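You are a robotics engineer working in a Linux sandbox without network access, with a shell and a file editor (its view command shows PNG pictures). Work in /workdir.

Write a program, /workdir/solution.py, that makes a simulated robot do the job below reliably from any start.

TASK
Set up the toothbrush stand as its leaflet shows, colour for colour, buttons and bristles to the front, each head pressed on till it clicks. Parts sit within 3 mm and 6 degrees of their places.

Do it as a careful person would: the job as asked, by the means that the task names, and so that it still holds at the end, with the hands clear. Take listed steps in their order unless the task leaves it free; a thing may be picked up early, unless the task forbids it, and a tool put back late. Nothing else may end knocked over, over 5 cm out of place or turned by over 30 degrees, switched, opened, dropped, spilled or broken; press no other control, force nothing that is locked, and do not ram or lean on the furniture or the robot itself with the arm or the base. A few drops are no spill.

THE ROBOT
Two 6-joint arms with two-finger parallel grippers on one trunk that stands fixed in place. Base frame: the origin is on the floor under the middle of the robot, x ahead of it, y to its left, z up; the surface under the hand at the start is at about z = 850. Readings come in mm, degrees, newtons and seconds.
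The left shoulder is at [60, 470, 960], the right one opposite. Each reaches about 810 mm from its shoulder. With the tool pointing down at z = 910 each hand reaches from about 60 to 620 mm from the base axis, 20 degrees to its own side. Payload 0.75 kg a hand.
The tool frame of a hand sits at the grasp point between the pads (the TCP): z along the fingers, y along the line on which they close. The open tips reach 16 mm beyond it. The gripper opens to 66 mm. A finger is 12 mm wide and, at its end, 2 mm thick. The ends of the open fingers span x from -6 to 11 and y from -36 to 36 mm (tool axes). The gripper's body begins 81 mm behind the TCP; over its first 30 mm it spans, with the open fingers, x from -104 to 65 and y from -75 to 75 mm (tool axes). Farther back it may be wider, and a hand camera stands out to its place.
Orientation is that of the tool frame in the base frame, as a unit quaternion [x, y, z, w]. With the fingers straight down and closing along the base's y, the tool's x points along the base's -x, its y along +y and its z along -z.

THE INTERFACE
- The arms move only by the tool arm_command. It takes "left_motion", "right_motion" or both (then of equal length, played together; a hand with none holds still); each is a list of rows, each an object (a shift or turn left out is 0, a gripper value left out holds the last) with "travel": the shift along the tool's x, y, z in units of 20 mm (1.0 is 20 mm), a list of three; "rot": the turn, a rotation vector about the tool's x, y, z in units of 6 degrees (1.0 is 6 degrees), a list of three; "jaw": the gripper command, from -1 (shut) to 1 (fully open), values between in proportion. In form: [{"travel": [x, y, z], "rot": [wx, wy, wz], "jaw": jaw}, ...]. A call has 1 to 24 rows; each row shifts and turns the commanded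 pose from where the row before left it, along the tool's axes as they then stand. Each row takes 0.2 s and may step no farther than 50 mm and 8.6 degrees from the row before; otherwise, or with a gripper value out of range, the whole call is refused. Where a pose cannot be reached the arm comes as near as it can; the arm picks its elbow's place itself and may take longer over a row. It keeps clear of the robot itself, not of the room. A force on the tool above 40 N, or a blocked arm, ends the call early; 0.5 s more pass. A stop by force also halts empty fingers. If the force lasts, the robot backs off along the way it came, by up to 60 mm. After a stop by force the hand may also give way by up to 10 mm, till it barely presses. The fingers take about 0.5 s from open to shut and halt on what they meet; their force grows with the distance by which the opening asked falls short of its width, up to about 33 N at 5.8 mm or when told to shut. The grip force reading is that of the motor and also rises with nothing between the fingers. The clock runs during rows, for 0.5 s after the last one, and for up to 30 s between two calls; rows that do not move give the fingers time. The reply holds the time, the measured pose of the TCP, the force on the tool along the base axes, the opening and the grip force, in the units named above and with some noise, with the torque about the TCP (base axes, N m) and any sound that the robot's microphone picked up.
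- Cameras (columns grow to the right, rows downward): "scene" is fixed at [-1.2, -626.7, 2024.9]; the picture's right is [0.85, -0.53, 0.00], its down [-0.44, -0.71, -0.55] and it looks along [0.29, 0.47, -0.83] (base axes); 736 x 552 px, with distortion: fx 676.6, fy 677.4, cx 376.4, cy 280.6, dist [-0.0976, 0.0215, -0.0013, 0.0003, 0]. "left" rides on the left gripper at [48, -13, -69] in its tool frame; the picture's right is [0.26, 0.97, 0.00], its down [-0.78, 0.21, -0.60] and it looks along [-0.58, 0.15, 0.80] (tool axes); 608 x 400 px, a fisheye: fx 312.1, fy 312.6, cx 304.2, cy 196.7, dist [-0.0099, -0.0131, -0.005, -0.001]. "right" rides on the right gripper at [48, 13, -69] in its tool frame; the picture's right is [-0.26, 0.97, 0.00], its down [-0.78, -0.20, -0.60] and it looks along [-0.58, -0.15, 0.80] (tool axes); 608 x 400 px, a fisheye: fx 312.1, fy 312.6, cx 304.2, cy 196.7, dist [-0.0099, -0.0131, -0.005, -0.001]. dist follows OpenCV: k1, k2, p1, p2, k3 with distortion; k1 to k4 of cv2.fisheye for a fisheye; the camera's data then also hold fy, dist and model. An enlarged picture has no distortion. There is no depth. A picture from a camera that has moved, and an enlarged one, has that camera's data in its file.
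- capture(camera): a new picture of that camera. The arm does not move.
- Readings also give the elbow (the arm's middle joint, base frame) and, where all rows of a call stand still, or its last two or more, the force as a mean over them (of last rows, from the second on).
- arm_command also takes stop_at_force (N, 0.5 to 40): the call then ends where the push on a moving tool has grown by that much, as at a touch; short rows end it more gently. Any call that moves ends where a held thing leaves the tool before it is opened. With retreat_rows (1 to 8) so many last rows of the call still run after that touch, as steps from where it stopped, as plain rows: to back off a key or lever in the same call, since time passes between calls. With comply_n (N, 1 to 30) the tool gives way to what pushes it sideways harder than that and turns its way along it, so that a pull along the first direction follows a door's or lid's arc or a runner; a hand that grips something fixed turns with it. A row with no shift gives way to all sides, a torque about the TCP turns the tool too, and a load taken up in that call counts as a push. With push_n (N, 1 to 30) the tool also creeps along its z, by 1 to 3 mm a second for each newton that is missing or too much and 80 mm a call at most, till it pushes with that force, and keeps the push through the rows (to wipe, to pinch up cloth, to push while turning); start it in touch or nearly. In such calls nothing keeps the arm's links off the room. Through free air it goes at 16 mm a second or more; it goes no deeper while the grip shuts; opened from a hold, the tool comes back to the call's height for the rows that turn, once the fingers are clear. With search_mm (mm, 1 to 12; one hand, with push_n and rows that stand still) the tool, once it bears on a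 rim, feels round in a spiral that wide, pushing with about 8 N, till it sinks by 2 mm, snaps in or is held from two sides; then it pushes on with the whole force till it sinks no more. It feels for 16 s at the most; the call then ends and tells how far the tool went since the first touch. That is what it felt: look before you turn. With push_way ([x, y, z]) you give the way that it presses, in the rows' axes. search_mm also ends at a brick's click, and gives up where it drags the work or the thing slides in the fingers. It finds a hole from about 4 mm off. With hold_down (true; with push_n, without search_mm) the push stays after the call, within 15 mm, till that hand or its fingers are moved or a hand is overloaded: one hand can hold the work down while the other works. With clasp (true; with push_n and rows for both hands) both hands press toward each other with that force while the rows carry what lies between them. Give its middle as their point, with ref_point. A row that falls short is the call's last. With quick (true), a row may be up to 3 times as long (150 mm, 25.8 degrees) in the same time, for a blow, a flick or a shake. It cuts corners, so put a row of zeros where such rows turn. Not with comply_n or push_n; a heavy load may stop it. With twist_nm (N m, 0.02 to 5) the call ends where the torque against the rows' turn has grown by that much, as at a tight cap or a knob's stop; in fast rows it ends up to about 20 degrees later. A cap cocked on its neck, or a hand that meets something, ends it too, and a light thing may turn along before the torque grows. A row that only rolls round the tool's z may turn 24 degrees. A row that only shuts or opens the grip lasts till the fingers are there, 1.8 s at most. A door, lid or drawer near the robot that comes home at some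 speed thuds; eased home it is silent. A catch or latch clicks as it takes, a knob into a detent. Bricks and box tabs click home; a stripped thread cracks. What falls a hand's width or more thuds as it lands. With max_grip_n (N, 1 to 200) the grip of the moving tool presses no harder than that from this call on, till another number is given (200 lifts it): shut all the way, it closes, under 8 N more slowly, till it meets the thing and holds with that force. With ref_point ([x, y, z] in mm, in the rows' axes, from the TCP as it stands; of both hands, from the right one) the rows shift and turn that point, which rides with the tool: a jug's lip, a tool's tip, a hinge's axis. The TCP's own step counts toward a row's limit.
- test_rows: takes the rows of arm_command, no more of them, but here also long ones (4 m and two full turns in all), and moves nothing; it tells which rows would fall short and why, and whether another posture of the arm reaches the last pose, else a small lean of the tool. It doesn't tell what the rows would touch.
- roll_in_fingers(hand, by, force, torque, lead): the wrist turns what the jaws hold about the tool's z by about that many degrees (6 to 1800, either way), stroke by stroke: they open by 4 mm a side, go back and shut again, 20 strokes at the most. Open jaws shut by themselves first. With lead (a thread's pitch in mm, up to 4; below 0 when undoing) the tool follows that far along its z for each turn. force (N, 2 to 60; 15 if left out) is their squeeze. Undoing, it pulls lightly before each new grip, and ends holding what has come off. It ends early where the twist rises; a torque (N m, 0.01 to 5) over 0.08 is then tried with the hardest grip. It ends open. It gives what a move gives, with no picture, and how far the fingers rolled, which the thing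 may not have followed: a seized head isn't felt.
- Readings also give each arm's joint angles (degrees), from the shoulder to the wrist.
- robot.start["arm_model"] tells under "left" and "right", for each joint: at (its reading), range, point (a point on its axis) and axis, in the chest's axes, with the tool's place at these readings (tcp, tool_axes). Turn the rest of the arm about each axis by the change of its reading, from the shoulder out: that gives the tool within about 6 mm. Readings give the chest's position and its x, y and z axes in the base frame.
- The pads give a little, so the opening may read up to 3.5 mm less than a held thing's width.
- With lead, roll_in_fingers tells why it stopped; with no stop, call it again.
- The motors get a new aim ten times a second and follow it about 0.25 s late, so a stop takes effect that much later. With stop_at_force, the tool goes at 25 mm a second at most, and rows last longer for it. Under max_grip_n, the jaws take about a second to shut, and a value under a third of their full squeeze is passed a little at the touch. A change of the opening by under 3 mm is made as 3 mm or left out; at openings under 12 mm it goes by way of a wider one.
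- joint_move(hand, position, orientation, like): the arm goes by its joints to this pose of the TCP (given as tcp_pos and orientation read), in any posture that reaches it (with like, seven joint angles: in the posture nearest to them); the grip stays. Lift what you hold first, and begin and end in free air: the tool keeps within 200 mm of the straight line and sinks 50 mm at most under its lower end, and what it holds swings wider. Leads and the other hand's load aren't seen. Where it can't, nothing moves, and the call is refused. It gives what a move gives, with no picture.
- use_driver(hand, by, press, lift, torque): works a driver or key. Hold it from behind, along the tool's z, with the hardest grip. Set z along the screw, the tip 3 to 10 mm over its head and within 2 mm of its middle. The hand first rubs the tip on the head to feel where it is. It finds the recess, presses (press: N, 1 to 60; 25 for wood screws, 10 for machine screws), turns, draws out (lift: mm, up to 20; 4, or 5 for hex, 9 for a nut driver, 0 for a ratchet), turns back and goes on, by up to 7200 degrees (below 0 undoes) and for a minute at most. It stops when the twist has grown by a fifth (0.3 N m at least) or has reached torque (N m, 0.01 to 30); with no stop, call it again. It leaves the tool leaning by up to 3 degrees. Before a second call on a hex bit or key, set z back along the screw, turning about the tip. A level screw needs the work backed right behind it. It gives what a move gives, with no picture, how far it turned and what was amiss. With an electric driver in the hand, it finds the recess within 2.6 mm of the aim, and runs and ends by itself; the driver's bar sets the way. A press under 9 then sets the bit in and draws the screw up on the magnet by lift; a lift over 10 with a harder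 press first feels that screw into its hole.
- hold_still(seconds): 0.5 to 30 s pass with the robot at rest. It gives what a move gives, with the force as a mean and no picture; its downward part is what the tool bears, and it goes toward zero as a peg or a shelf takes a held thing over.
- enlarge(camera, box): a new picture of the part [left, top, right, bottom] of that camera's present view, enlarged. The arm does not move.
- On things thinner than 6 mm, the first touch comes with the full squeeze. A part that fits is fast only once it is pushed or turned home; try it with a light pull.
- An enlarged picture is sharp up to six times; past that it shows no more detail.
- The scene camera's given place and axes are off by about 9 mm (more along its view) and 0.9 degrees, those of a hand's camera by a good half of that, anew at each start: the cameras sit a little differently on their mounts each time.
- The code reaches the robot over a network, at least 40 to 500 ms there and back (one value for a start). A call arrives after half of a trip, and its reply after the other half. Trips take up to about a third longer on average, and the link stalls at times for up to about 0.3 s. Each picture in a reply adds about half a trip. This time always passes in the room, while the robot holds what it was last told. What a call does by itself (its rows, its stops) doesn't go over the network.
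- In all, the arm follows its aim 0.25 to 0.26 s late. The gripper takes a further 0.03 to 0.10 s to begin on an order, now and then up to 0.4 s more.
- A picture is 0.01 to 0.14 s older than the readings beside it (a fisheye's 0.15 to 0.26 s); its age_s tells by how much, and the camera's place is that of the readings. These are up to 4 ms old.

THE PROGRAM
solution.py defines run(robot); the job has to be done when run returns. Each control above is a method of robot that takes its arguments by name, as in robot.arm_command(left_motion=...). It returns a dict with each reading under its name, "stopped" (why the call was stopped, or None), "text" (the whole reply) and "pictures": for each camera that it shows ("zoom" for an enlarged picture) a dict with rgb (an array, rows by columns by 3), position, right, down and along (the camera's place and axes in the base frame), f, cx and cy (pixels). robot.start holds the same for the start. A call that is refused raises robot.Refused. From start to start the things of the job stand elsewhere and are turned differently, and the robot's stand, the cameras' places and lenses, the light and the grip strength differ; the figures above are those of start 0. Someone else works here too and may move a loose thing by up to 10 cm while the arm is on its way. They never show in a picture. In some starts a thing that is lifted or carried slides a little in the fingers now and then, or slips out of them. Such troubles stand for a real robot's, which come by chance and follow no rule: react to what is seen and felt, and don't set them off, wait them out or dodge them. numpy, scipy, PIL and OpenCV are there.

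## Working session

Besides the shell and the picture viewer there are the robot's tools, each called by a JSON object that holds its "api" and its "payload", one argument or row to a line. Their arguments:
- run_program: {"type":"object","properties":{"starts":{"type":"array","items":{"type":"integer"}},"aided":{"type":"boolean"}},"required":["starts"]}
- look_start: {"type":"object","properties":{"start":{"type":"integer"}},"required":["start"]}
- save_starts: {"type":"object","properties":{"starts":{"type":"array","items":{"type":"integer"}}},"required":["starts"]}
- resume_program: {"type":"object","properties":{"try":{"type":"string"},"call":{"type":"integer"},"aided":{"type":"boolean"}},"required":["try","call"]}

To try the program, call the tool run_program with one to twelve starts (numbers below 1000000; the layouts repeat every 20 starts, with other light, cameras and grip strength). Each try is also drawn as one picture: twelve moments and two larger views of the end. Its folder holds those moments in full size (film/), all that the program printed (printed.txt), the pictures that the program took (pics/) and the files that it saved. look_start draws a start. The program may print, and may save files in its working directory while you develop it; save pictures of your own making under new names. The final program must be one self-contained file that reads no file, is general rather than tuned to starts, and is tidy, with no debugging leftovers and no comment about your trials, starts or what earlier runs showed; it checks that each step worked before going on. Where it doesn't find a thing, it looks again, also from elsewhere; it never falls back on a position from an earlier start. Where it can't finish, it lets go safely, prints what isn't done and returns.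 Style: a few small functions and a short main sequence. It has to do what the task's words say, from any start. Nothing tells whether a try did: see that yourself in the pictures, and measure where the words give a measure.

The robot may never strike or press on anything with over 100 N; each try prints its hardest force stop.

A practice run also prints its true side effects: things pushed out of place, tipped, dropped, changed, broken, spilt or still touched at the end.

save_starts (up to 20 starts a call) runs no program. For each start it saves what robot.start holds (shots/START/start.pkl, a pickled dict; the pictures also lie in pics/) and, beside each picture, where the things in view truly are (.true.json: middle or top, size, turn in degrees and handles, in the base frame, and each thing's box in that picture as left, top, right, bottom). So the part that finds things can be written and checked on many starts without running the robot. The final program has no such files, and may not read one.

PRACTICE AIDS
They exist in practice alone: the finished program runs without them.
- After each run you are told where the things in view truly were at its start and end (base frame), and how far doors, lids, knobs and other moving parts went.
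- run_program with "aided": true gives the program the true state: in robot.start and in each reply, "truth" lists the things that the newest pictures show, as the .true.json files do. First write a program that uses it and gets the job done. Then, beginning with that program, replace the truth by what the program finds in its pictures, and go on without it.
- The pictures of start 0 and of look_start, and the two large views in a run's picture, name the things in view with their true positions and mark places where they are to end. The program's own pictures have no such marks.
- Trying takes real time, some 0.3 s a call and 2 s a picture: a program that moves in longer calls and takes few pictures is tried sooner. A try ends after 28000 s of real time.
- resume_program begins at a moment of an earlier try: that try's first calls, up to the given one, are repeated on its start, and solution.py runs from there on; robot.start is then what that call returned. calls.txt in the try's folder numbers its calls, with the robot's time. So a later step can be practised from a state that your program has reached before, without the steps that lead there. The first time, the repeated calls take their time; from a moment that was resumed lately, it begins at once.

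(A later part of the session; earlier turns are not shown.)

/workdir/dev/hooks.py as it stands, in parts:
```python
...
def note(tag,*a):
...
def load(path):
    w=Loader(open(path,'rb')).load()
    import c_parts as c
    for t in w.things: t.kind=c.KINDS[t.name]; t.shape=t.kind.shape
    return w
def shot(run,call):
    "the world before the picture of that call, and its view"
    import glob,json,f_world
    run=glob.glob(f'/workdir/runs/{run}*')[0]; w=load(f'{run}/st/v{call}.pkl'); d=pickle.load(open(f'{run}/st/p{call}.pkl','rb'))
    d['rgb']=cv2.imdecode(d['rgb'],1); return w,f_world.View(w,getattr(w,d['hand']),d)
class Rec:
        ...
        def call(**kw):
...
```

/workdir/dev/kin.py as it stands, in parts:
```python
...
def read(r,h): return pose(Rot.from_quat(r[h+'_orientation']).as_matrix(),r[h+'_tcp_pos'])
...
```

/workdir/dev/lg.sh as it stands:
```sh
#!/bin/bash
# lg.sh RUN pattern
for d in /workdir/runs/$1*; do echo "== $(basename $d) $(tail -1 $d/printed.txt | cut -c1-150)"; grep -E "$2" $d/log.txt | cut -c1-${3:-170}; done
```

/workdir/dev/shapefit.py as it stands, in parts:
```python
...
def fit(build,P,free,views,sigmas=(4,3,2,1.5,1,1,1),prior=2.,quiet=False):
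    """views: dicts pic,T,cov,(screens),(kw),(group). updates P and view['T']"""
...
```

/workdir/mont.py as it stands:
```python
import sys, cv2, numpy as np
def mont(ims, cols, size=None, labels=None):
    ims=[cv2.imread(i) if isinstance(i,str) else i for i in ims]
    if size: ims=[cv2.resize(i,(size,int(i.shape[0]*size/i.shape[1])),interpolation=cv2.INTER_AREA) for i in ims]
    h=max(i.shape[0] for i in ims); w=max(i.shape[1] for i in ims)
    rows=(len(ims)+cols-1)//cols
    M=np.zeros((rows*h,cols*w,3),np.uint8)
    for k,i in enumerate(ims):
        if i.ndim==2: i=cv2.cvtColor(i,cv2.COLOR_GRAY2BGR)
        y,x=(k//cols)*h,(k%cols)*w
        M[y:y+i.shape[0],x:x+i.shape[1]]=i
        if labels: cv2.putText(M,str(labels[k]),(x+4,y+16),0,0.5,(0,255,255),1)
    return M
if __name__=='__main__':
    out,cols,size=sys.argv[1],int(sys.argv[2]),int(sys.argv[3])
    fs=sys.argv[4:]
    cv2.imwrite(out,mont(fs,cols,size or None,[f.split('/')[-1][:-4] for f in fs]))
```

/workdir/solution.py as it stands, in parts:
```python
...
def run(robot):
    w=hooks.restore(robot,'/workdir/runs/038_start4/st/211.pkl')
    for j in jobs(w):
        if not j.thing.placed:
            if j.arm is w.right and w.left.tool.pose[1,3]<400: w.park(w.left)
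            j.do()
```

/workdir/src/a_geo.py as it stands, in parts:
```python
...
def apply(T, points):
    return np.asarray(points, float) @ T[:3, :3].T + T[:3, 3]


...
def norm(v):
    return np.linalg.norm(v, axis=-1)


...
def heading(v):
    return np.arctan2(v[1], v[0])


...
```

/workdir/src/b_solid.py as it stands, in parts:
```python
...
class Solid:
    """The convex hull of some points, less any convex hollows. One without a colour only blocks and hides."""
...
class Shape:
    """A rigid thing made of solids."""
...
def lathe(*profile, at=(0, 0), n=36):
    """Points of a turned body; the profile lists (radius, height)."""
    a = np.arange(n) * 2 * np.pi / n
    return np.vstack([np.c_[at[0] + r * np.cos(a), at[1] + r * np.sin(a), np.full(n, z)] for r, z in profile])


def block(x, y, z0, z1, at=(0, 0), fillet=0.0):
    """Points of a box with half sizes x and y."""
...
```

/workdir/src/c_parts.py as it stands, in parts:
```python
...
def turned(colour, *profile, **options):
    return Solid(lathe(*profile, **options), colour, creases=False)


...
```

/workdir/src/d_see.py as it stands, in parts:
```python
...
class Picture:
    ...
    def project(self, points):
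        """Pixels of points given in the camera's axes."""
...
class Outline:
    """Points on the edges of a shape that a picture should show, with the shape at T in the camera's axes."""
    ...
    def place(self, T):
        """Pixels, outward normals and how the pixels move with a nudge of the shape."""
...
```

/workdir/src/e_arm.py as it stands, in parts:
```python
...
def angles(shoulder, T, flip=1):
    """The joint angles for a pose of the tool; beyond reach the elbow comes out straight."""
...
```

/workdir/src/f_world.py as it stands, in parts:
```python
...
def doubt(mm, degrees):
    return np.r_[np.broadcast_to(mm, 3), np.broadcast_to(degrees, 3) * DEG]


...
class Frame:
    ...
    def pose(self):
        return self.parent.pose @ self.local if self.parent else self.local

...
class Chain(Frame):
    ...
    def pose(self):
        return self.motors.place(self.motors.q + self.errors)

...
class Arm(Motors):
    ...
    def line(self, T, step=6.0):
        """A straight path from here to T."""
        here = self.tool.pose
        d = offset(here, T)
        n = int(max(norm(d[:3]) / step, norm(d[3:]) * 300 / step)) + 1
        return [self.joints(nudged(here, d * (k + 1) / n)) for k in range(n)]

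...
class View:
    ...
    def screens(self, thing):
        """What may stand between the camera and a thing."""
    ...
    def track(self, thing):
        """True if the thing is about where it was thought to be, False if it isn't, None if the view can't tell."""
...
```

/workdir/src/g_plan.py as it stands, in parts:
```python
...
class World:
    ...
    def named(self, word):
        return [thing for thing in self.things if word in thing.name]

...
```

```bash
cd /workdir; dev/lg.sh 039 "plan|grip|held|rel|lower|down|END|press|!!|rest|MARK|turn" 200
```

```text
== 039_start4 g_plan.Stuck: the cover doesn't go in
[215] turn white handle 0.0 10.58094964505589 2.7365633563271574
[215] plan white handle 0.2 (((0, 62, 50, 0), (1, 62, 50, 0)), 0)
[224] grip 26.9 27.8
[226] held [ 0.7 -0.  -0.5 -0.2 -0.9 -1. ]
[231] rel [ 4.3 -3.2 42.  -0.5  0.8  1.1]
[234] rel [ 1.2 -0.4 24.5  0.  -0.6 -0.8]
[239] lower [ 0.2 -1.1  4.3] [ 0.1 -0.9  2.4] [ 0.4 -1.   0.8] [-0.4 -0.  -2.1] [ 0.2  0.3 -3.6]
[243] lower [ 0.1  0.4 -7.4] [ -0.8   0.2 -12. ] [ -0.5   0.7 -14.2] [ -0.5   0.8 -16.9]
[243] down 0 [-0.9  0.1  1.1  0.1 -0.9 -0.4] [1.2 0.1 2.3]
[248] turn white handle 0.0 16.703827426031534 4.841705973683235
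[248] END white handle [-1.3  0.4  0.6  2.1 -0.4  3. ]
[250] MARK white handle cpu 7
[253] plan green ring 2.1 (((0, 4.8, 45, 340), (1, 4.8, 45, 10)), 30)
[262] grip 21.3 22
[264] held [-0.2  0.5 -0.8 -0.4  0.6 -0.3]
[269] rel [-0.7 -4.4 54.4 -0.8  0.   0.4]
[275] rel [-1.4 -2.9  8.8 -0.6  0.5 -0.2]
[279] lower [-1.4 -2.4  0. ] [-1.  -2.4 -0.4] [-0.1 -1.2 -1. ] [ 0.1 -0.5 -1. ]
[282] rel [-2.1 -1.1 23.1  0.4  1.1  0.5]
[286] rel [-1.7 -2.4 17.9 -0.2 -0.3  0.5]
[297] lower [-2.  -2.2  4.9] [-1.8 -1.9  5.1] [-1.4 -1.1  6. ] [-0.3  0.   6.8] [0.5 0.  5.8] [0.  0.8 0.5] [ 0.1  0.7 -1.5] [ 1.1  0.6 -1.5] [ 1.5  0.6 -1.6] [ 0.7  0.6 -1.6] [ 0.8  0.8 -1.4]
[300] rel [-2.8 -1.1 32.3 -0.3 -1.3  0.3]
[306] rel [-2.6 -1.6 16.3 -0.2 -0.1 -0.1]
[314] lower [-2.8 -1.6  7. ] [-1.9 -1.8  8. ] [-1.  -1.7  8.3] [-0.9 -1.4  6.5] [-0.6 -1.   3.7] [-0.4  0.   3.7] [1.1 0.4 1.4] [ 0.7  0.4 -4.7]
[314] lower
[314] down 2 [ 0.7  0.4  4.3 -0.2 -0.9 -0.2] [ 2.3 -1.9  2. ]
[319] END green ring [-0.7  0.2 -0.4 -0.3  1.  -0. ]
[320] MARK green ring cpu 13
[323] plan yellow ring 0.7 (((0, 4.8, 35, 340), (1, 4.8, 35, 0)), 20)
[336] grip 21.3 22
[338] held [ 1.3 -0.   0.5  0.3  0.4  0.2]
[344] rel [-3.8 -3.9 57.4  0.1 -0.4  0.1]
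[353] rel [-0.7 -2.  18.9 -0.6 -0.9 -0.5]
[361] lower [-2.  -1.4  6.5] [-1.4 -1.3  6.8] [-0.5 -1.3  6. ] [-0.5 -1.3  3.2] [-0.3 -1.3  2.1] [-0.2 -1.3  0.1] [-0.4 -0.2 -2.7] [-0.1  0.2 -5.2]
[361] lower
[361] down 0 [-0.2  0.1  3.8 -0.2 -1.  -0.5] [ 3.2 -4.3  1.7]
[366] END yellow ring [ 0.  -0.1 -0.  -0.1  0.  -0.1]
[368] MARK yellow ring cpu 17
[371] plan blue ring 0.8 (((0, 4.8, 30, 90), (1, 4.8, 30, 0)), 270)
[381] grip 21.3 22
[383] held [ 0.6  0.1  0.4  0.1 -0.2  0.3]
[389] rel [ 1.3 -0.4 52.6 -0.5  0.1  0. ]
[393] rel [ 2.6 -1.  14.6  0.4 -0.1  0.5]
[401] lower [-1.8 -1.3  5.9] [-0.9 -1.2  6.4] [-0.9 -1.2  4.3] [-0.3 -0.8  4.3] [ 0.  -0.4  4.1] [0.2 1.1 1.8] [-0.   1.3 -1.6] [ 0.2  1.2 -3.4]
[401] lower
[401] down 0 [-1.1 -0.6  5.6  1.1  0.3  0.3] [ 0.6 -1.5  2.1]
[406] END blue ring [ 0.2  0.1 -0.7  0.5 -1.3  0. ]
[408] MARK blue ring cpu 20
[412] turn head 0.0 51.02856273604714 14.94495679127017
[412] plan head 2.4 (((0, 16, 45, 140), (1, 16, 45, 140)), 0)
[422] grip 14.0 15.3
[424] held [ 1.4  0.3 -0.3 -0.  -0.1 -1.5]
[429] rel [ 2.9 -0.6 39.3  0.2  0.6 -1.2]
[432] rel [-0.8 -2.2 26.7 -0.4  0.   0.5]
[436] lower [-1.2  0.3  3.6] [-0.4  0.2  1.6] [ 0.5 -0.1 -1.1] [ 0.  -0.  -4.5]
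[441] lower [ 1.6 -0.1 -8. ] [ 2.2 -0.1 -8.4] [  2.5  -0.  -10.2] [  2.5  -0.3 -12.7] [  3.1   0.4 -13.7]
[441] down 0 [-2.5  1.9  6.3  0.2  0.7  0.4] [0.4 1.6 6.5]
[442] press 5 [-0.5  0.7  4.9  0.   0.6  0.5] [ 1.2  2.4 10.9] 14.0
[443] press 10 [ 0.2  0.1  4.2 -0.1  0.4  0.4] [ 0.1 -0.4 13.7] 14.0
[444] press 15 [-0.1  1.3  3.2 -0.1 -0.1  0.6] [-1.6 -0.7 17.8] 14.0
[445] !! arm_command None heard: snap
[445] press 20 [-0.6  1.6 -1.  -0.2 -0.3  0.5] [-1.7 -2.2 21.4] 14.0
[446] press 25 [-1.1  0.8 -5.9 -0.3 -0.3  0.4] [ 0.2 -0.1 25.8] 14.0
[447] press 29 [-3.3  2.3 -6.2  0.2  0.5  0.5] [ 3.9  3.9 33.5] 14.0
[453] turn head 5.0 47.585114224775644 31.28127513710679
[453] END head [-0.2  0.5 -0.5 -0.6 -1.  -3. ]
[454] MARK head cpu 26
[457] turn head 5.0 42.579563376440106 10.545738880064915
[457] plan head 2.0 (((0, 16, 45, 140), (1, 16, 45, 140)), 0)
[469] grip 14.0 15.3
[471] held [0.6 0.1 1.7 0.4 0.2 0.2]
[476] rel [ 0.1 -3.1 37.5  0.3  1.2  0.3]
[479] rel [ 0.2 -2.  27.9 -0.7 -0.9  0.3]
[483] lower [-0.   1.2  4.4] [-0.3  1.3  1.1] [-0.5  1.3 -1.7] [-0.5  1.2 -3.4]
[487] lower [-0.1  0.8 -5.4] [ 0.7  0.3 -6.4] [ 1.6  0.4 -7.5] [ 1.5  0.2 -9.1]
[487] down 0 [-1.2  0.9 10.9 -0.2 -0.2  0.4] [-1.3 -0.4  5. ]
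[488] press 5 [-0.  -0.2  6.2 -0.7 -0.7  0.4] [-0.8  1.3  6.8] 14.0
[489] press 10 [-0.2  0.8  4.9 -0.4 -0.8  0.4] [-0.5 -0.1 12. ] 14.0
[490] press 15 [-0.4  0.7  3.9 -0.2 -0.7  0.6] [ 0.1  0.4 17.8] 14.0
[491] !! arm_command None heard: snap
[491] press 20 [-0.1 -0.1 -0.7 -0.6 -0.9  0.5] [ 1.3  2.9 19.4] 14.0
[492] press 25 [ 0.4 -0.2 -3.6 -0.6 -0.9  0.5] [ 1.9  3.3 24.3] 14.0
[493] press 29 [-0.1  0.1 -3.7 -0.4 -0.6  0.6] [ 2.3  3.5 30.8] 14.0
[499] turn head 0.0 42.32333862981209 20.138557769309845
[499] END head [-0.2  0.   0.3 -0.1 -0.4  1.7]
[500] MARK head cpu 31
[503] turn head 355.0 41.5195854138198 18.932153249944164
[503] plan head 1.8 (((0, 16, 45, 180), (1, 16, 45, 180)), 0)
[513] grip 14.0 15.3
[515] held [ 0.1 -0.1 -0.1 -0.4 -0.  -0.3]
[521] rel [ 3.5 -3.2 44.3  0.6  2.1 -1.7]
[524] rel [ 0.1 -1.9 26.5 -0.9 -1.2  0.8]
[529] lower [-1.7  0.7  6.6] [-0.3  0.7  3.9] [0.8 0.4 1.6] [ 0.9  0.6 -0.7] [ 0.3  0.6 -3.6]
[534] lower [ 0.8  1.  -5.8] [ 1.4  2.1 -7.3] [ 1.6  2.4 -9.2] [  1.1   2.2 -13.2] [  2.    2.7 -14. ]
[534] down 0 [-3.3  0.7  6.   0.2 -0.3  1.2] [3.1 1.7 7.8]
[535] press 5 [-1.2 -0.1  4.9  0.  -0.6  1.6] [-0.3  0.  10.1] 14.0
[536] press 10 [-0.8  0.9  4.   0.2 -0.6  1.2] [ 2.   1.3 15.7] 14.0
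[537] !! arm_command None heard: snap
[537] press 15 [-0.5  0.7 -0.6  0.2 -1.2  1.2] [ 2.5  2.2 18.9] 14.0
[538] press 20 [-0.4  0.5 -4.1 -0.2 -1.3  1. ] [ 1.8  0.4 21.2] 14.0
[539] press 25 [-0.7  0.3 -5.6  0.1 -1.2  1.3] [-0.6 -1.4 25. ] 14.0
[540] press 29 [-2.4  1.  -5.7  0.4 -0.7  1.5] [ 3.6  0.  32.9] 14.3
[546] turn head 345.0 43.22126968030634 30.105438377430023
[546] END head [ -0.2  -0.3  -0.2  -1.3  -0.5 -17.5]
[548] MARK head cpu 36
[550] plan cover 8.1 (((0, 17, 55, 180), (1, 17, 55, 180)), 0)
[558] grip 20.3 20.6
[560] held [ 2.2  0.7  1.9 -0.3 -0.8 -0.9]
[566] rel [ 4.  -5.2 43.7  0.4 -0.6 -1. ]
[569] rel [ 0.3 -2.3 28.5 -0.2  0.3 -0.4]
[573] lower [-1.6  0.3  5.1] [-0.8  0.3  1.4] [-0.5 -0.  -2.1] [ 0.2 -0.2 -7.4]
[575] lower [  0.6  -0.2 -13.4] [  1.   -0.5 -21.4]
[575] down 0 [-0.2  1.1  0.4 -0.9 -0.2  0.1] [6.  5.6 2.9]
[580] END cover [-0.7  1.4 -0.3  1.4 -0.1  1. ]
[582] MARK cover cpu 40
[585] plan cover 0.5 (((0, 17, 45, 90), (1, 17, 45, 90)), 0)
[594] grip 20.6 20.6
[596] held [-0.4 -1.5  0.6  0.2 -0.2 -0.4]
[601] rel [ 6.7  0.2 42.1  0.5  0.4 -0.9]
[604] rel [ 3.2  0.  28.4 -0.6  0.2  0.6]
[609] lower [-2.1 -0.6  6. ] [-1.3 -0.3  3.7] [-0.4  0.2  3.2] [ 0.3  0.6 -0.5] [ 0.4  1.1 -4.3]
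[612] lower [  1.1   1.2 -12. ] [  1.7   1.4 -15.8] [  1.2   1.4 -20.6]
[612] down 0 [-1.8 -0.5  1.1 -1.1 -0.1  1.1] [4.8 8.3 3.9]
[617] END cover [-1.5  0.7  0.   1.  -0.3 -0.3]
[618] MARK cover cpu 43
[620] plan cover 7.0 (((0, 17, 30, 0), (1, 17, 30, 180)), 180)
[629] grip 20.3 20.6
[631] held [-0.2  0.6 -0.5  0.3 -0.   0.7]
[636] rel [-7.9  0.2 45.3 -0.8  1.4 -1.2]
[639] rel [-2.1  2.8 34.9 -0.4 -0.9  0.6]
[648] lower [-3.9 -1.1  7.6] [-3.2 -1.3  8. ] [-2.  -1.4  8.1] [-1.1 -1.5  4.4] [-0.5 -1.5  1.2] [ 0.8 -1.4 -0.2] [ 0.6 -1.3 -0.2] [-0.2 -1.4 -0.5] [-0.5 -0.8 -0.2]
[651] rel [-7.1  2.8 44.8  0.1  0.5  0.5]
[654] rel [-3.5  0.2 30.2  0.2 -1.1  0.5]
[661] lower [-2.  -2.4  6.8] [-1.  -1.5  5.1] [-0.6 -0.3  2.4] [0.4 0.2 1.4] [0.2 0.2 1.4] [-0.9  0.6  1. ] [-0.4  0.8  1.2]
[664] rel [-7.1  2.7 44.2 -0.2  0.3 -1.1]
[667] rel [-2.6  1.6 31.6  0.2 -0.6  0.8]
[675] lower [-2.4 -1.   5.3] [-1.6 -0.9  3. ] [-0.4 -1.1  2.3] [ 0.1 -1.3  0.3] [ 1.3  0.  -0.8] [ 1.2  0.3 -0.9] [-0.3  0.3 -1.2] [ 0.3  0.7 -1. ]
[678] rel [-6.9  1.8 42.8  0.8  0.6 -1.1]
[681] rel [-4.2 -0.3 28.1  0.5 -0.4  0.2]
[690] lower [-2.1 -2.4  6.5] [-2.  -0.7  4. ] [-1.  -0.2  3.8] [-0.2  0.2  2.5] [0.5 0.4 1.5] [1.  1.  0.4] [0.6 1.3 0.4] [-1.   1.8  0.3] [-1.1  2.  -0.2]
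[693] rel [-7.2  3.5 40.5 -0.3  1.   0. ]
[696] rel [-2.2  1.2 28.1 -0.2  0.8  0.6]
[704] lower [-1.7 -1.6  6.6] [-1.2 -1.7  4.2] [-0.1 -2.1  2.4] [ 0.4 -1.9  0.1] [ 0.5 -1.9  0.2] [ 0.1 -1.6  0.4] [-0.6 -1.5  0.3] [-0.2  0.3  0.2]
[707] rel [-7.2  3.4 41.2  0.4  0.8  0.1]
[710] rel [-3.5  1.1 29.4 -0.  -0.7  0.6]
[719] lower [-2.2 -2.3  7.3] [-1.7 -1.8  4.6] [-1.1 -0.8  4.1] [-0.4  0.4  2.1] [0.8 0.8 0.3] [-0.3  1.   0.2] [-0.1  1.2  0.3] [-0.2  1.5 -0.3] [-0.6  2.  -0.6]
[722] rel [-9.   0.5 42.5 -0.7  3.  -1.8]
[725] rel [-2.4  1.6 28.9  0.5  0.4  0.2]
[734] lower [-2.5 -1.   5.6] [-1.5 -0.7  4.5] [-0.8 -0.9  4. ] [ 0.1 -1.   2.9] [ 0.7 -1.3  0.1] [ 0.4 -0.4 -0.5] [ 0.7 -0.2 -0.4] [ 0.2 -0.  -0.4] [ 0.3  0.1 -0.4]
[737] rel [-5.7  2.6 42.  -1.   0.2 -1. ]
[740] rel [-3.4  1.6 28.6  0.4  0.3  0. ]
[747] lower [-1.8 -1.7  4.3] [-0.4 -2.   2. ] [ 0.9 -2.4 -0.2] [ 2.4 -1.  -0.9] [ 1.  -0.2 -1. ] [ 0.7 -0.1 -1.1] [-0.1  0.4 -1.5]
```

```bash
cd /workdir
grep -nE "^\[(545|546|452|453|579|580)\] view" runs/039_start4/log.txt | cut -c1-60; python mont.py tmp/m.png 3 600 $(grep -E "^\[(545|546|453|568|569|580)\] view" runs/039_start4/log.txt | awk '{printf "runs/039_start4/ov/%03d.jpg ",$3}')
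```

```text
207:[452] view 59 r whitH .82/.85/s.3/z2 blacH .86/.39/s.3/z
208:[453] view 60 l whitH .93/.74/s.2/z2 blacH .95/.37/s.4/z
293:[545] view 81 r base .58/.68/s.2/z1 whitH .78/.67/s.1/z0
294:[546] view 82 l pinkH .84/.82/s.2/z1 head .79/.90/s1.0/z
325:[579] view 91 r head .87/.52/s.5/z1 cove .91/.85/s1.0/z1
326:[580] view 92 l head .71/.99/s.3/z1 cove .98/.93/s1.0/z3
```

View /workdir/tmp/m.png

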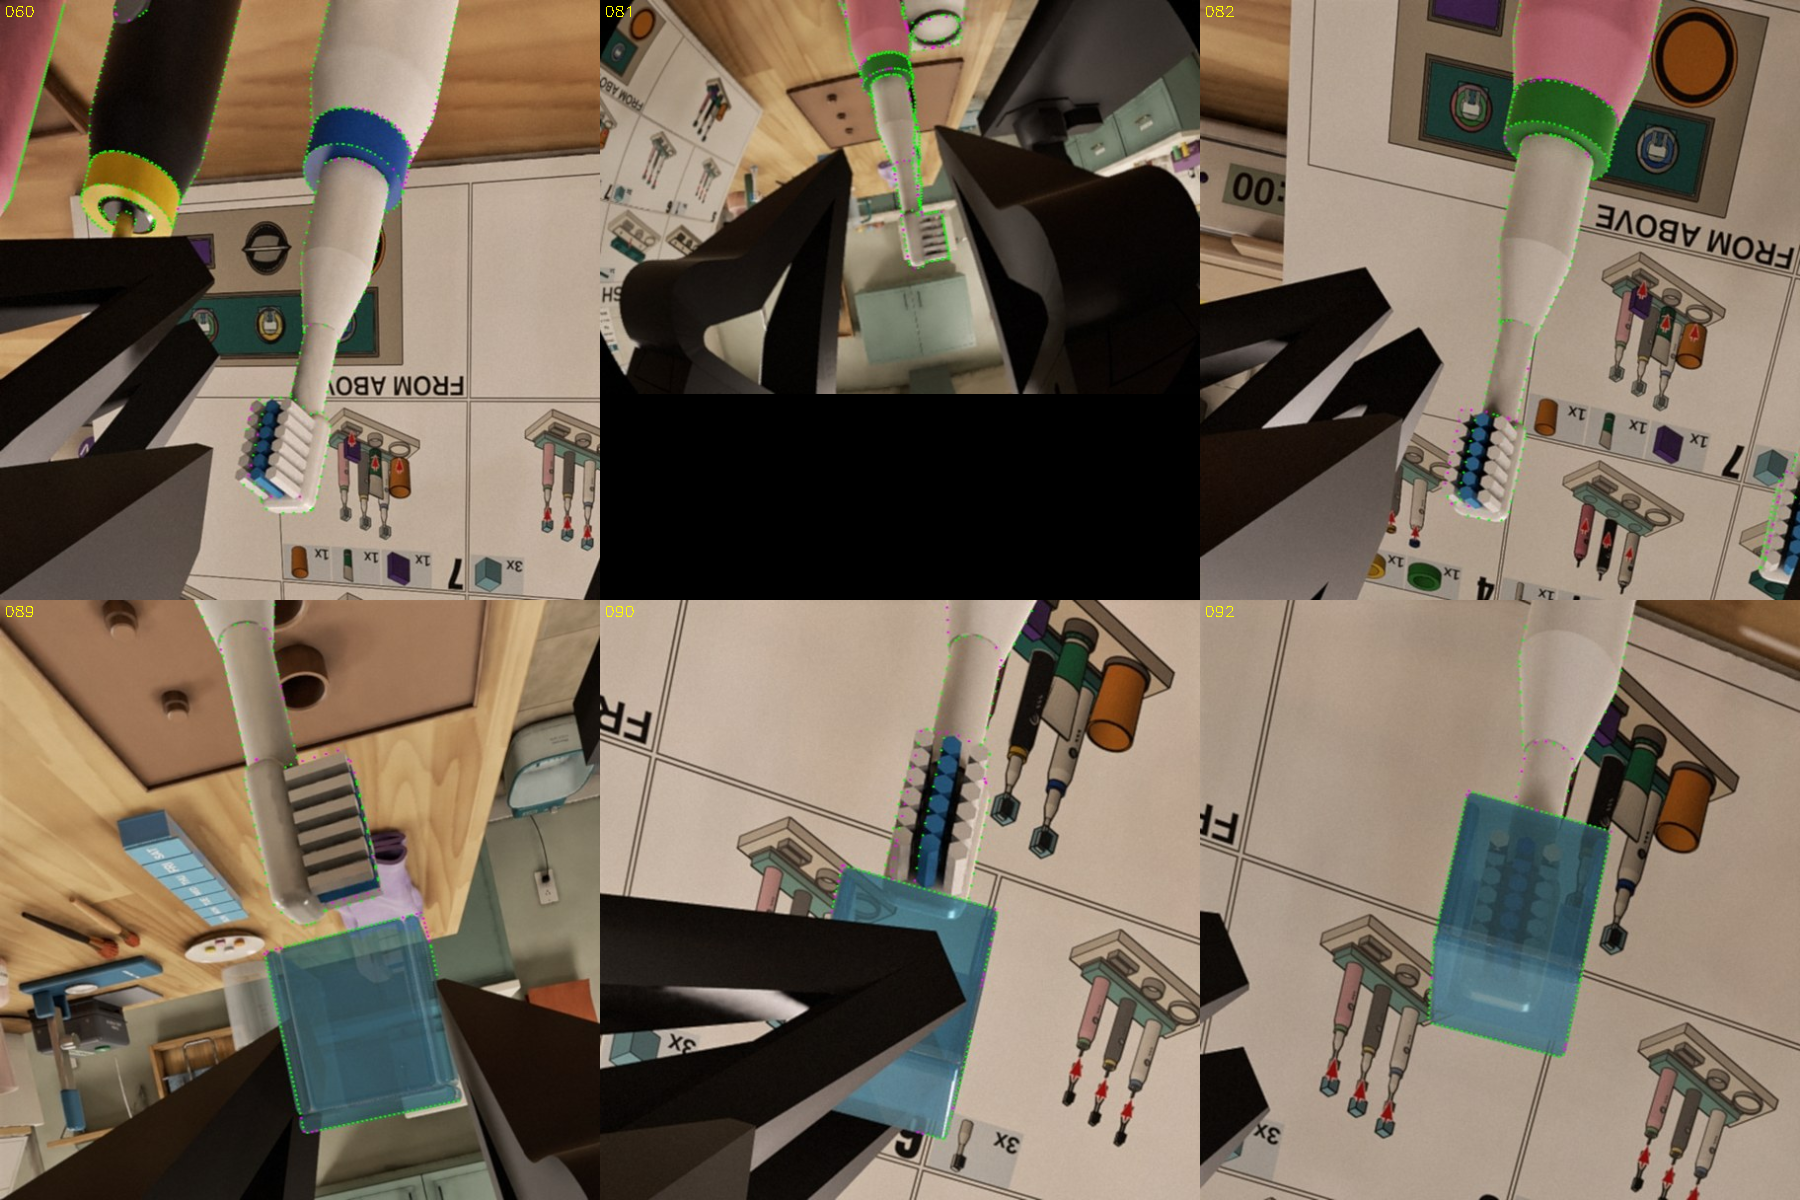

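```bash
cd /workdir; export OMP_NUM_THREADS=1 OPENBLAS_NUM_THREADS=1; cat > tmp/t1.py <<'E'
import sys; sys.path[:0]=['/workdir/dev','/workdir/src']
import hooks,glob,re
from j_pick import *
import shapefit as sf
def build(P):
    tufts=[Solid([(P['px']*i+x,y,P['zc']+P['pz']*k+z) for z,x,_ in lathe((P['r'],0),n=6) for y in (P['y0'],P['y1'] if i else P['y2'])],'white' if i else 'bristle',creases=False) for i in(-1,0,1) for k in range(-2,3)]
    return Shape(turned("white",(P['r0'],0),(P['r0'],P['h0']),(P['r1'],36)),turned("white",(P['r2'],36),(P['r2'],57),n=20),Solid(block(P['bx'],P['by'],P['b0'],P['b1'],(0,P['bc']),P['f']),"white",creases=False),*tufts)
P=dict(px=3.3,pz=3.5,zc=65.7,r=1.7,y0=-2.4,y1=-11,y2=-11.2,r0=7.65,h0=20.9,r1=4.05,r2=3.65,bx=6.1,by=3.1,b0=54.8,b1=76,bc=.55,f=2.5)
views=[]
for c in (412,453,457,499,503,568,569,603,604,419,466,510,428,475,429):
    try: w,v=hooks.shot('039',c)
    except FileNotFoundError: print('no',c); continue
    hs=w.named('head'); t=min(hs,key=lambda t:norm(v.picture.project(apply(inv(v.pose)@t.pose,(0,0,60)))-v.picture.size/2))
    v.track(t); T=inv(v.pose)@t.pose
    views.append(dict(pic=v.picture,T=T,cov=np.diag(doubt(.5,(.7,.7,4))**2),screens=v.screens(t),c=c,W=v.pose))
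sf.fit(build,P,['px','pz','zc','r','y1','y2','r0','r1','r2','bx','by','b0','b1','bc'],views,sigmas=(3,2,2,1.5,1.5,1,1,1),prior=.5)
print([(v['c'],round(heading((v['W']@v['T'])[:,0])/DEG,1)) for v in views])
ims=[]
for v in views[:10]:
    u=v['pic'].project(apply(v['T'],(0,-4,65))); r=v['pic'].focal[0]*16/norm(apply(v['T'],(0,0,65))); k=180/r
    M=np.array([[k,0,180-k*u[0]],[0,k,180-k*u[1]]]); im=cv2.warpAffine(v['pic'].rgb[...,::-1],M,(360,360),flags=cv2.INTER_CUBIC)
    for p in Outline(v['S'],v['T'],v['pic'],v['screens'],900).pixels: cv2.circle(im,tuple((M@[*p,1]).round().astype(int)),1,(0,0,255),-1)
    ims.append(im)
cv2.imwrite('tmp/m.png',np.vstack([np.hstack(ims[:5]),np.hstack(ims[5:])]))
E
python tmp/t1.py
```

```text
no 466
px=3.43 pz=3.63 zc=66.07 r=1.74 y1=-10.87 y2=-11.08 r0=7.67 r1=4.12 r2=3.70 bx=6.04 by=3.27 b0=55.24 b1=76.27 bc=0.54 | found [0.63 0.7  0.62 0.6  0.62 0.7  0.55 0.41 0.96 0.8  0.75 0.63 0.83 0.66]
[(412, np.float64(-43.6)), (453, np.float64(-84.2)), (457, np.float64(-72.6)), (499, np.float64(-82.9)), (503, np.float64(-104.6)), (568, np.float64(-83.8)), (569, np.float64(-83.4)), (603, np.float64(-82.3)), (604, np.float64(-101.1)), (419, np.float64(-102.9)), (510, np.float64(-108.4)), (428, np.float64(-84.5)), (475, np.float64(-85.0)), (429, np.float64(-82.5))]
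```

View /workdir/tmp/m.png

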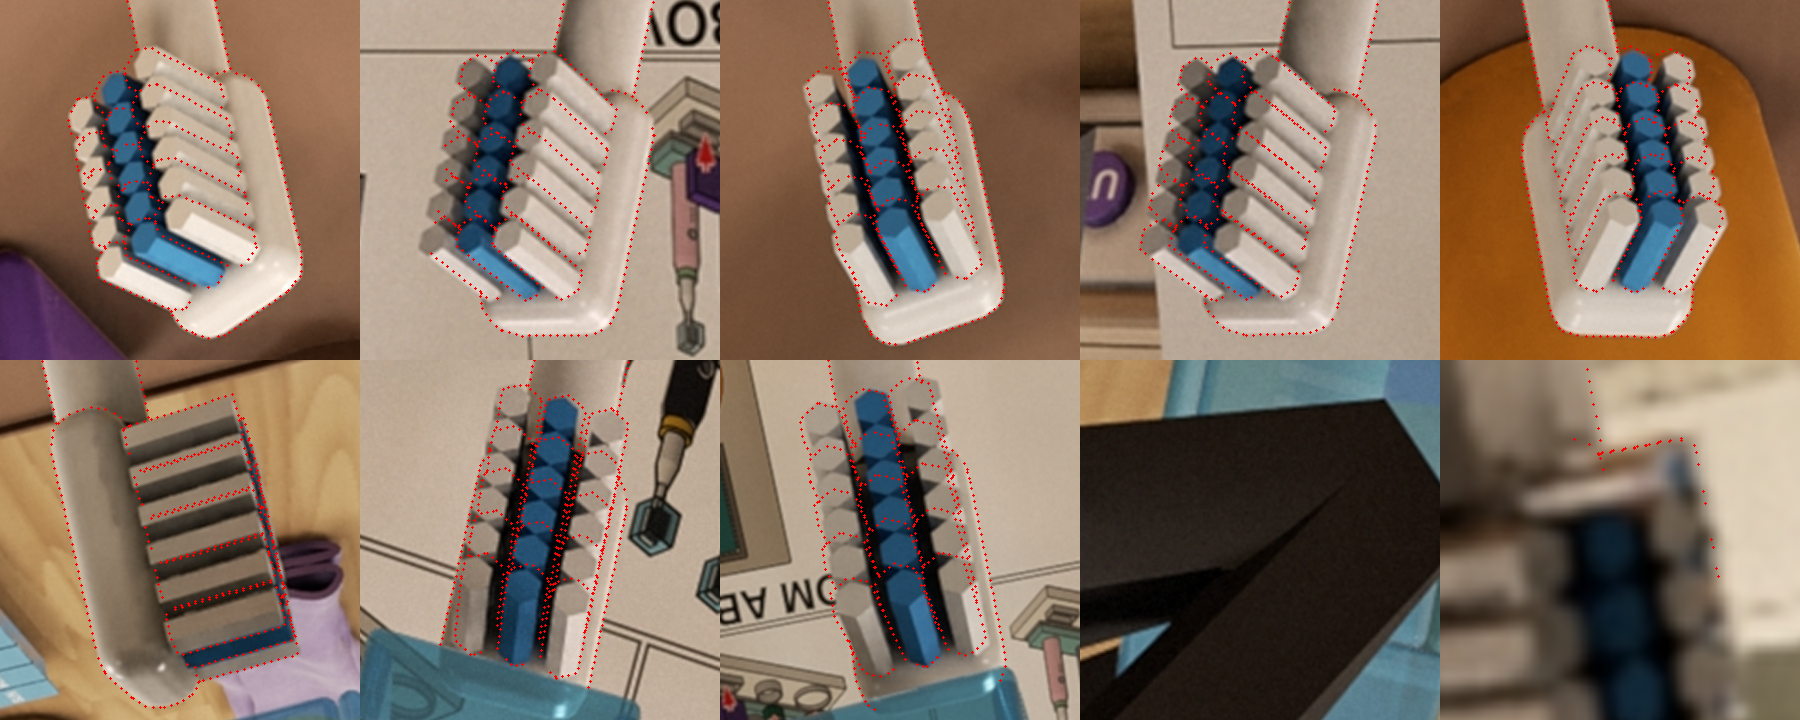

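```bash
cd /workdir; export OMP_NUM_THREADS=1 OPENBLAS_NUM_THREADS=1; cat > tmp/a1.py <<'E'
import sys,pickle; sys.path[:0]=['/workdir/dev','/workdir/src']
import hooks
from j_pick import *
import matplotlib; matplotlib.use('Agg'); import matplotlib.pyplot as plt
w=hooks.load('runs/038_start4/st/211.pkl'); f=open('runs/039_start4/log.pkl','rb'); D=[]; c=211
aim={a.hand:a.place(a.aim) for a in(w.left,w.right)}; last={a.hand:a.q for a in(w.left,w.right)}
while 1:
    try: n,kw,d=pickle.load(f)
    except EOFError: break
    c+=1
    for a in(w.left,w.right):
        rows=kw.get(a.hand+'_motion')
        if not rows: continue
        As=[angles(a.shoulder,aim[a.hand])]
        for r in rows:
            aim[a.hand]=aim[a.hand]@pose(rot(np.array(r.get('rot',[0,0,0]))*6*DEG),np.array(r.get('travel',[0,0,0]))*20); As.append(angles(a.shoulder,aim[a.hand]))
        a.note(d); As=np.array(As)
        if rows[-1]=={} and 'jaw' not in rows[0]: D.append((c,a.side,*(As[-1]-a.q+a.sag(a.q))/DEG,*(a.q-last[a.hand])/DEG,*a.sag(a.q)/DEG,*(As[-1]-As[max(-4,-len(As))])/DEG,abs(a.force).max()))
        last[a.hand]=a.q
D=np.array(D); D=D[D[:,-1]<9]
fig,ax=plt.subplots(2,3,figsize=(17,9))
for j in range(3):
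    ax[0,j].scatter(np.arcsinh(D[:,8+j]*3),D[:,2+j],c=D[:,1],s=8,cmap='coolwarm'); ax[0,j].grid()
    m=abs(D[:,8+j])>.25; ax[1,j].scatter(D[m,14+j],D[m,2+j],c=np.sign(D[m,8+j])+.4*D[m,1],s=8,cmap='jet'); ax[1,j].grid()
plt.tight_layout(); plt.savefig('tmp/m.png',dpi=80)
E
python tmp/a1.py
```

```text
Traceback (most recent call last):
  File "/workdir/tmp/a1.py", line 4, in <module>
    import matplotlib; matplotlib.use('Agg'); import matplotlib.pyplot as plt
    ^^^^^^^^^^^^^^^^^
ModuleNotFoundError: No module named 'matplotlib'
```

View /workdir/tmp/m.png

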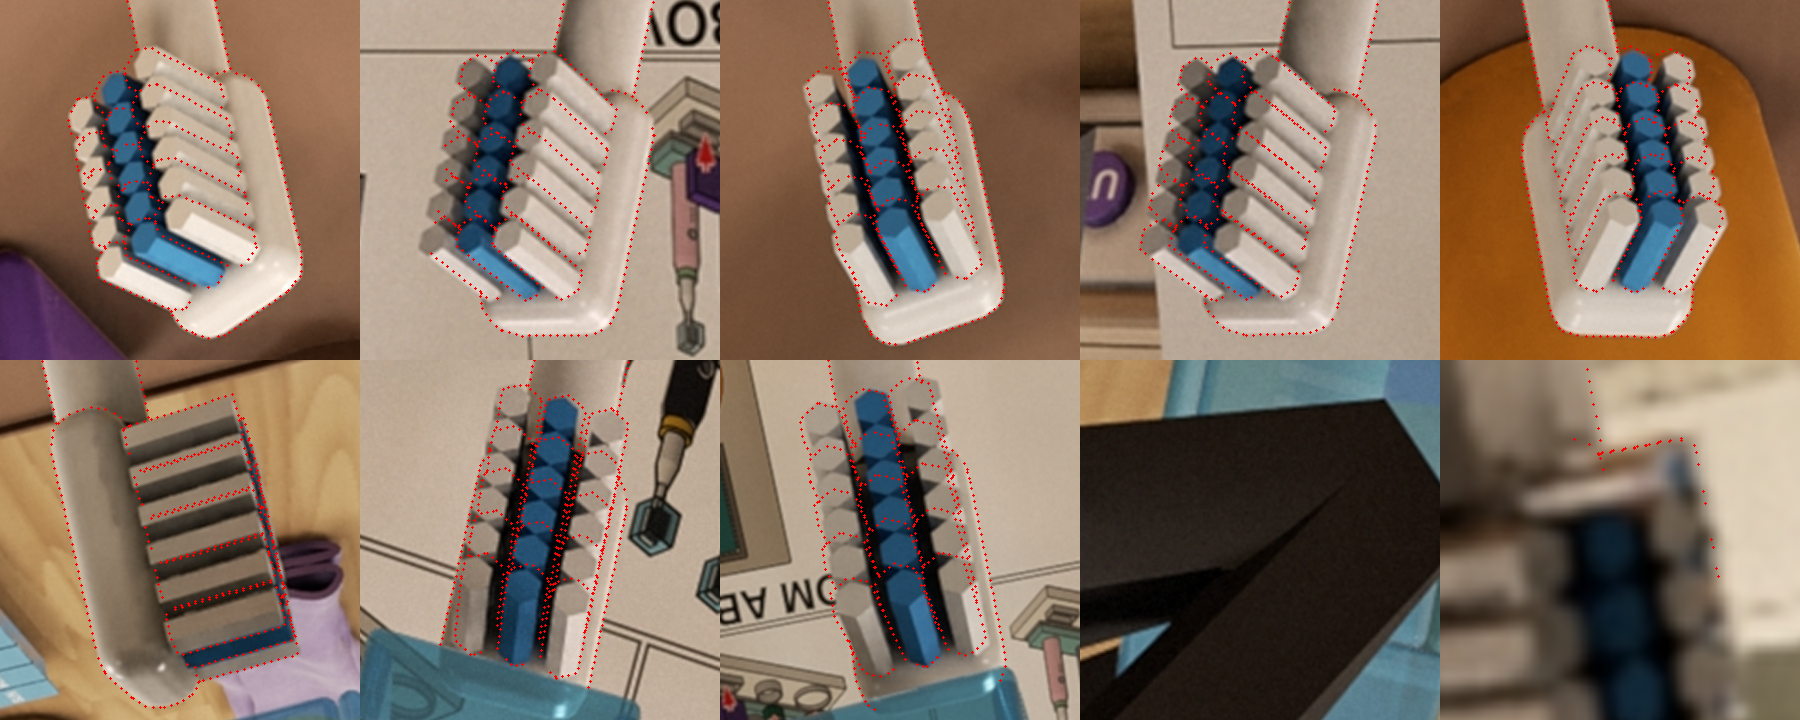

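```bash
cd /workdir; export OMP_NUM_THREADS=1 OPENBLAS_NUM_THREADS=1; cat dev/plot.py; python - <<'E'
s=open('tmp/a1.py').read()
s=s.replace("import matplotlib; matplotlib.use('Agg'); import matplotlib.pyplot as plt\n","")
s=s[:s.index("fig,ax")]+'''
def sc(x,y,c):
    im=np.full((400,560,3),255,np.uint8); lo,hi=x.min(),x.max(); Y=lambda v:int(200-v*130)
    for v in(-1,-.5,0,.5,1): cv2.line(im,(0,Y(v)),(560,Y(v)),(200,200,200),1); cv2.putText(im,str(v),(0,Y(v)),0,.4,0)
    cv2.putText(im,'%.2f..%.2f'%(lo,hi),(240,395),0,.5,0)
    for a,b,k in zip(x,y,c): cv2.circle(im,(int(30+520*(a-lo)/(hi-lo)),Y(b)),2,(255,0,0) if k>0 else (0,0,255),-1)
    return im
R=[[sc(np.arcsinh(D[:,8+j]*3),D[:,2+j],D[:,1]) for j in range(3)],[sc(D[m,14+j] if j else D[m,0],D[m,2+j],D[m,8+j]) for j in range(3) for m in [abs(D[:,8+j])>.25]]]
cv2.imwrite('tmp/m.png',np.vstack([np.hstack(r) for r in R]))
'''
open('tmp/a1.py','w').write(s)
E
python tmp/a1.py; sed -n '/^\[269\]/,/^\[275\]/p' runs/039_start4/log.txt | grep go | cut -c1-150
```

```text
import numpy as np, cv2
COL=[(200,0,0),(0,150,0),(0,0,220),(180,0,180),(0,160,200),(150,150,0),(90,90,90),(0,90,255)]
def plot(series,title='',w=480,h=300,line=True,xl=None,yl=None):
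    im=np.full((h,w,3),255,np.uint8)
    X=np.concatenate([np.asarray(s[0],float) for s in series]); Y=np.concatenate([np.asarray(s[1],float) for s in series])
    x0,x1=xl or (X.min(),X.max()+1e-9); y0,y1=yl or (Y.min(),Y.max()+1e-9)
    f=lambda x,y:(int(45+(x-x0)/(x1-x0)*(w-55)),int(h-20-(y-y0)/(y1-y0)*(h-40)))
    for t in np.linspace(0,1,5):
        x=x0+t*(x1-x0); y=y0+t*(y1-y0)
        cv2.line(im,f(x,y0),f(x,y1),(225,225,225)); cv2.line(im,f(x0,y),f(x1,y),(225,225,225))
        cv2.putText(im,'%.3g'%x,(f(x,y0)[0]-15,h-5),0,.35,(0,0,0)); cv2.putText(im,'%.3g'%y,(2,f(x0,y)[1]+3),0,.35,(0,0,0))
    for k,s in enumerate(series):
        P=[f(x,y) for x,y in zip(s[0],s[1])]
        for i,p in enumerate(P):
            cv2.circle(im,p,2,COL[k%8],-1)
            if line and i: cv2.line(im,P[i-1],p,COL[k%8],1)
    cv2.putText(im,title,(50,13),0,.45,(0,0,0)); return im
[270]   go [ 437.  -71. 1056.] miss [-2.4 -2.6 -3. ] dq [-0.08  0.4  -0.12 -0.94  0.09  0.32] F [ 7. -9.  2.] w 21.3 
[271]   go [ 437.  -71. 1056.] miss [ 0.3 -0.8 -2.7] dq [ 0.01  0.29 -0.03 -0.15 -0.12 -0.12] F [ 6. -7.  0.] w 21.3 
[272]   go [ 437.  -71. 1056.] miss [-1.3 -0.   0.1] dq [-0.04 -0.38  0.77 -0.34 -0.53  0.58] F [ 6. -9.  3.] w 21.3 
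[273]   go [ 437.  -71. 1039.] miss [-1.7  0.2 -6.5] dq [-0.01 -0.    1.07 -0.56 -0.46  0.59] F [ 5. -8.  2.] w 21.3 
```

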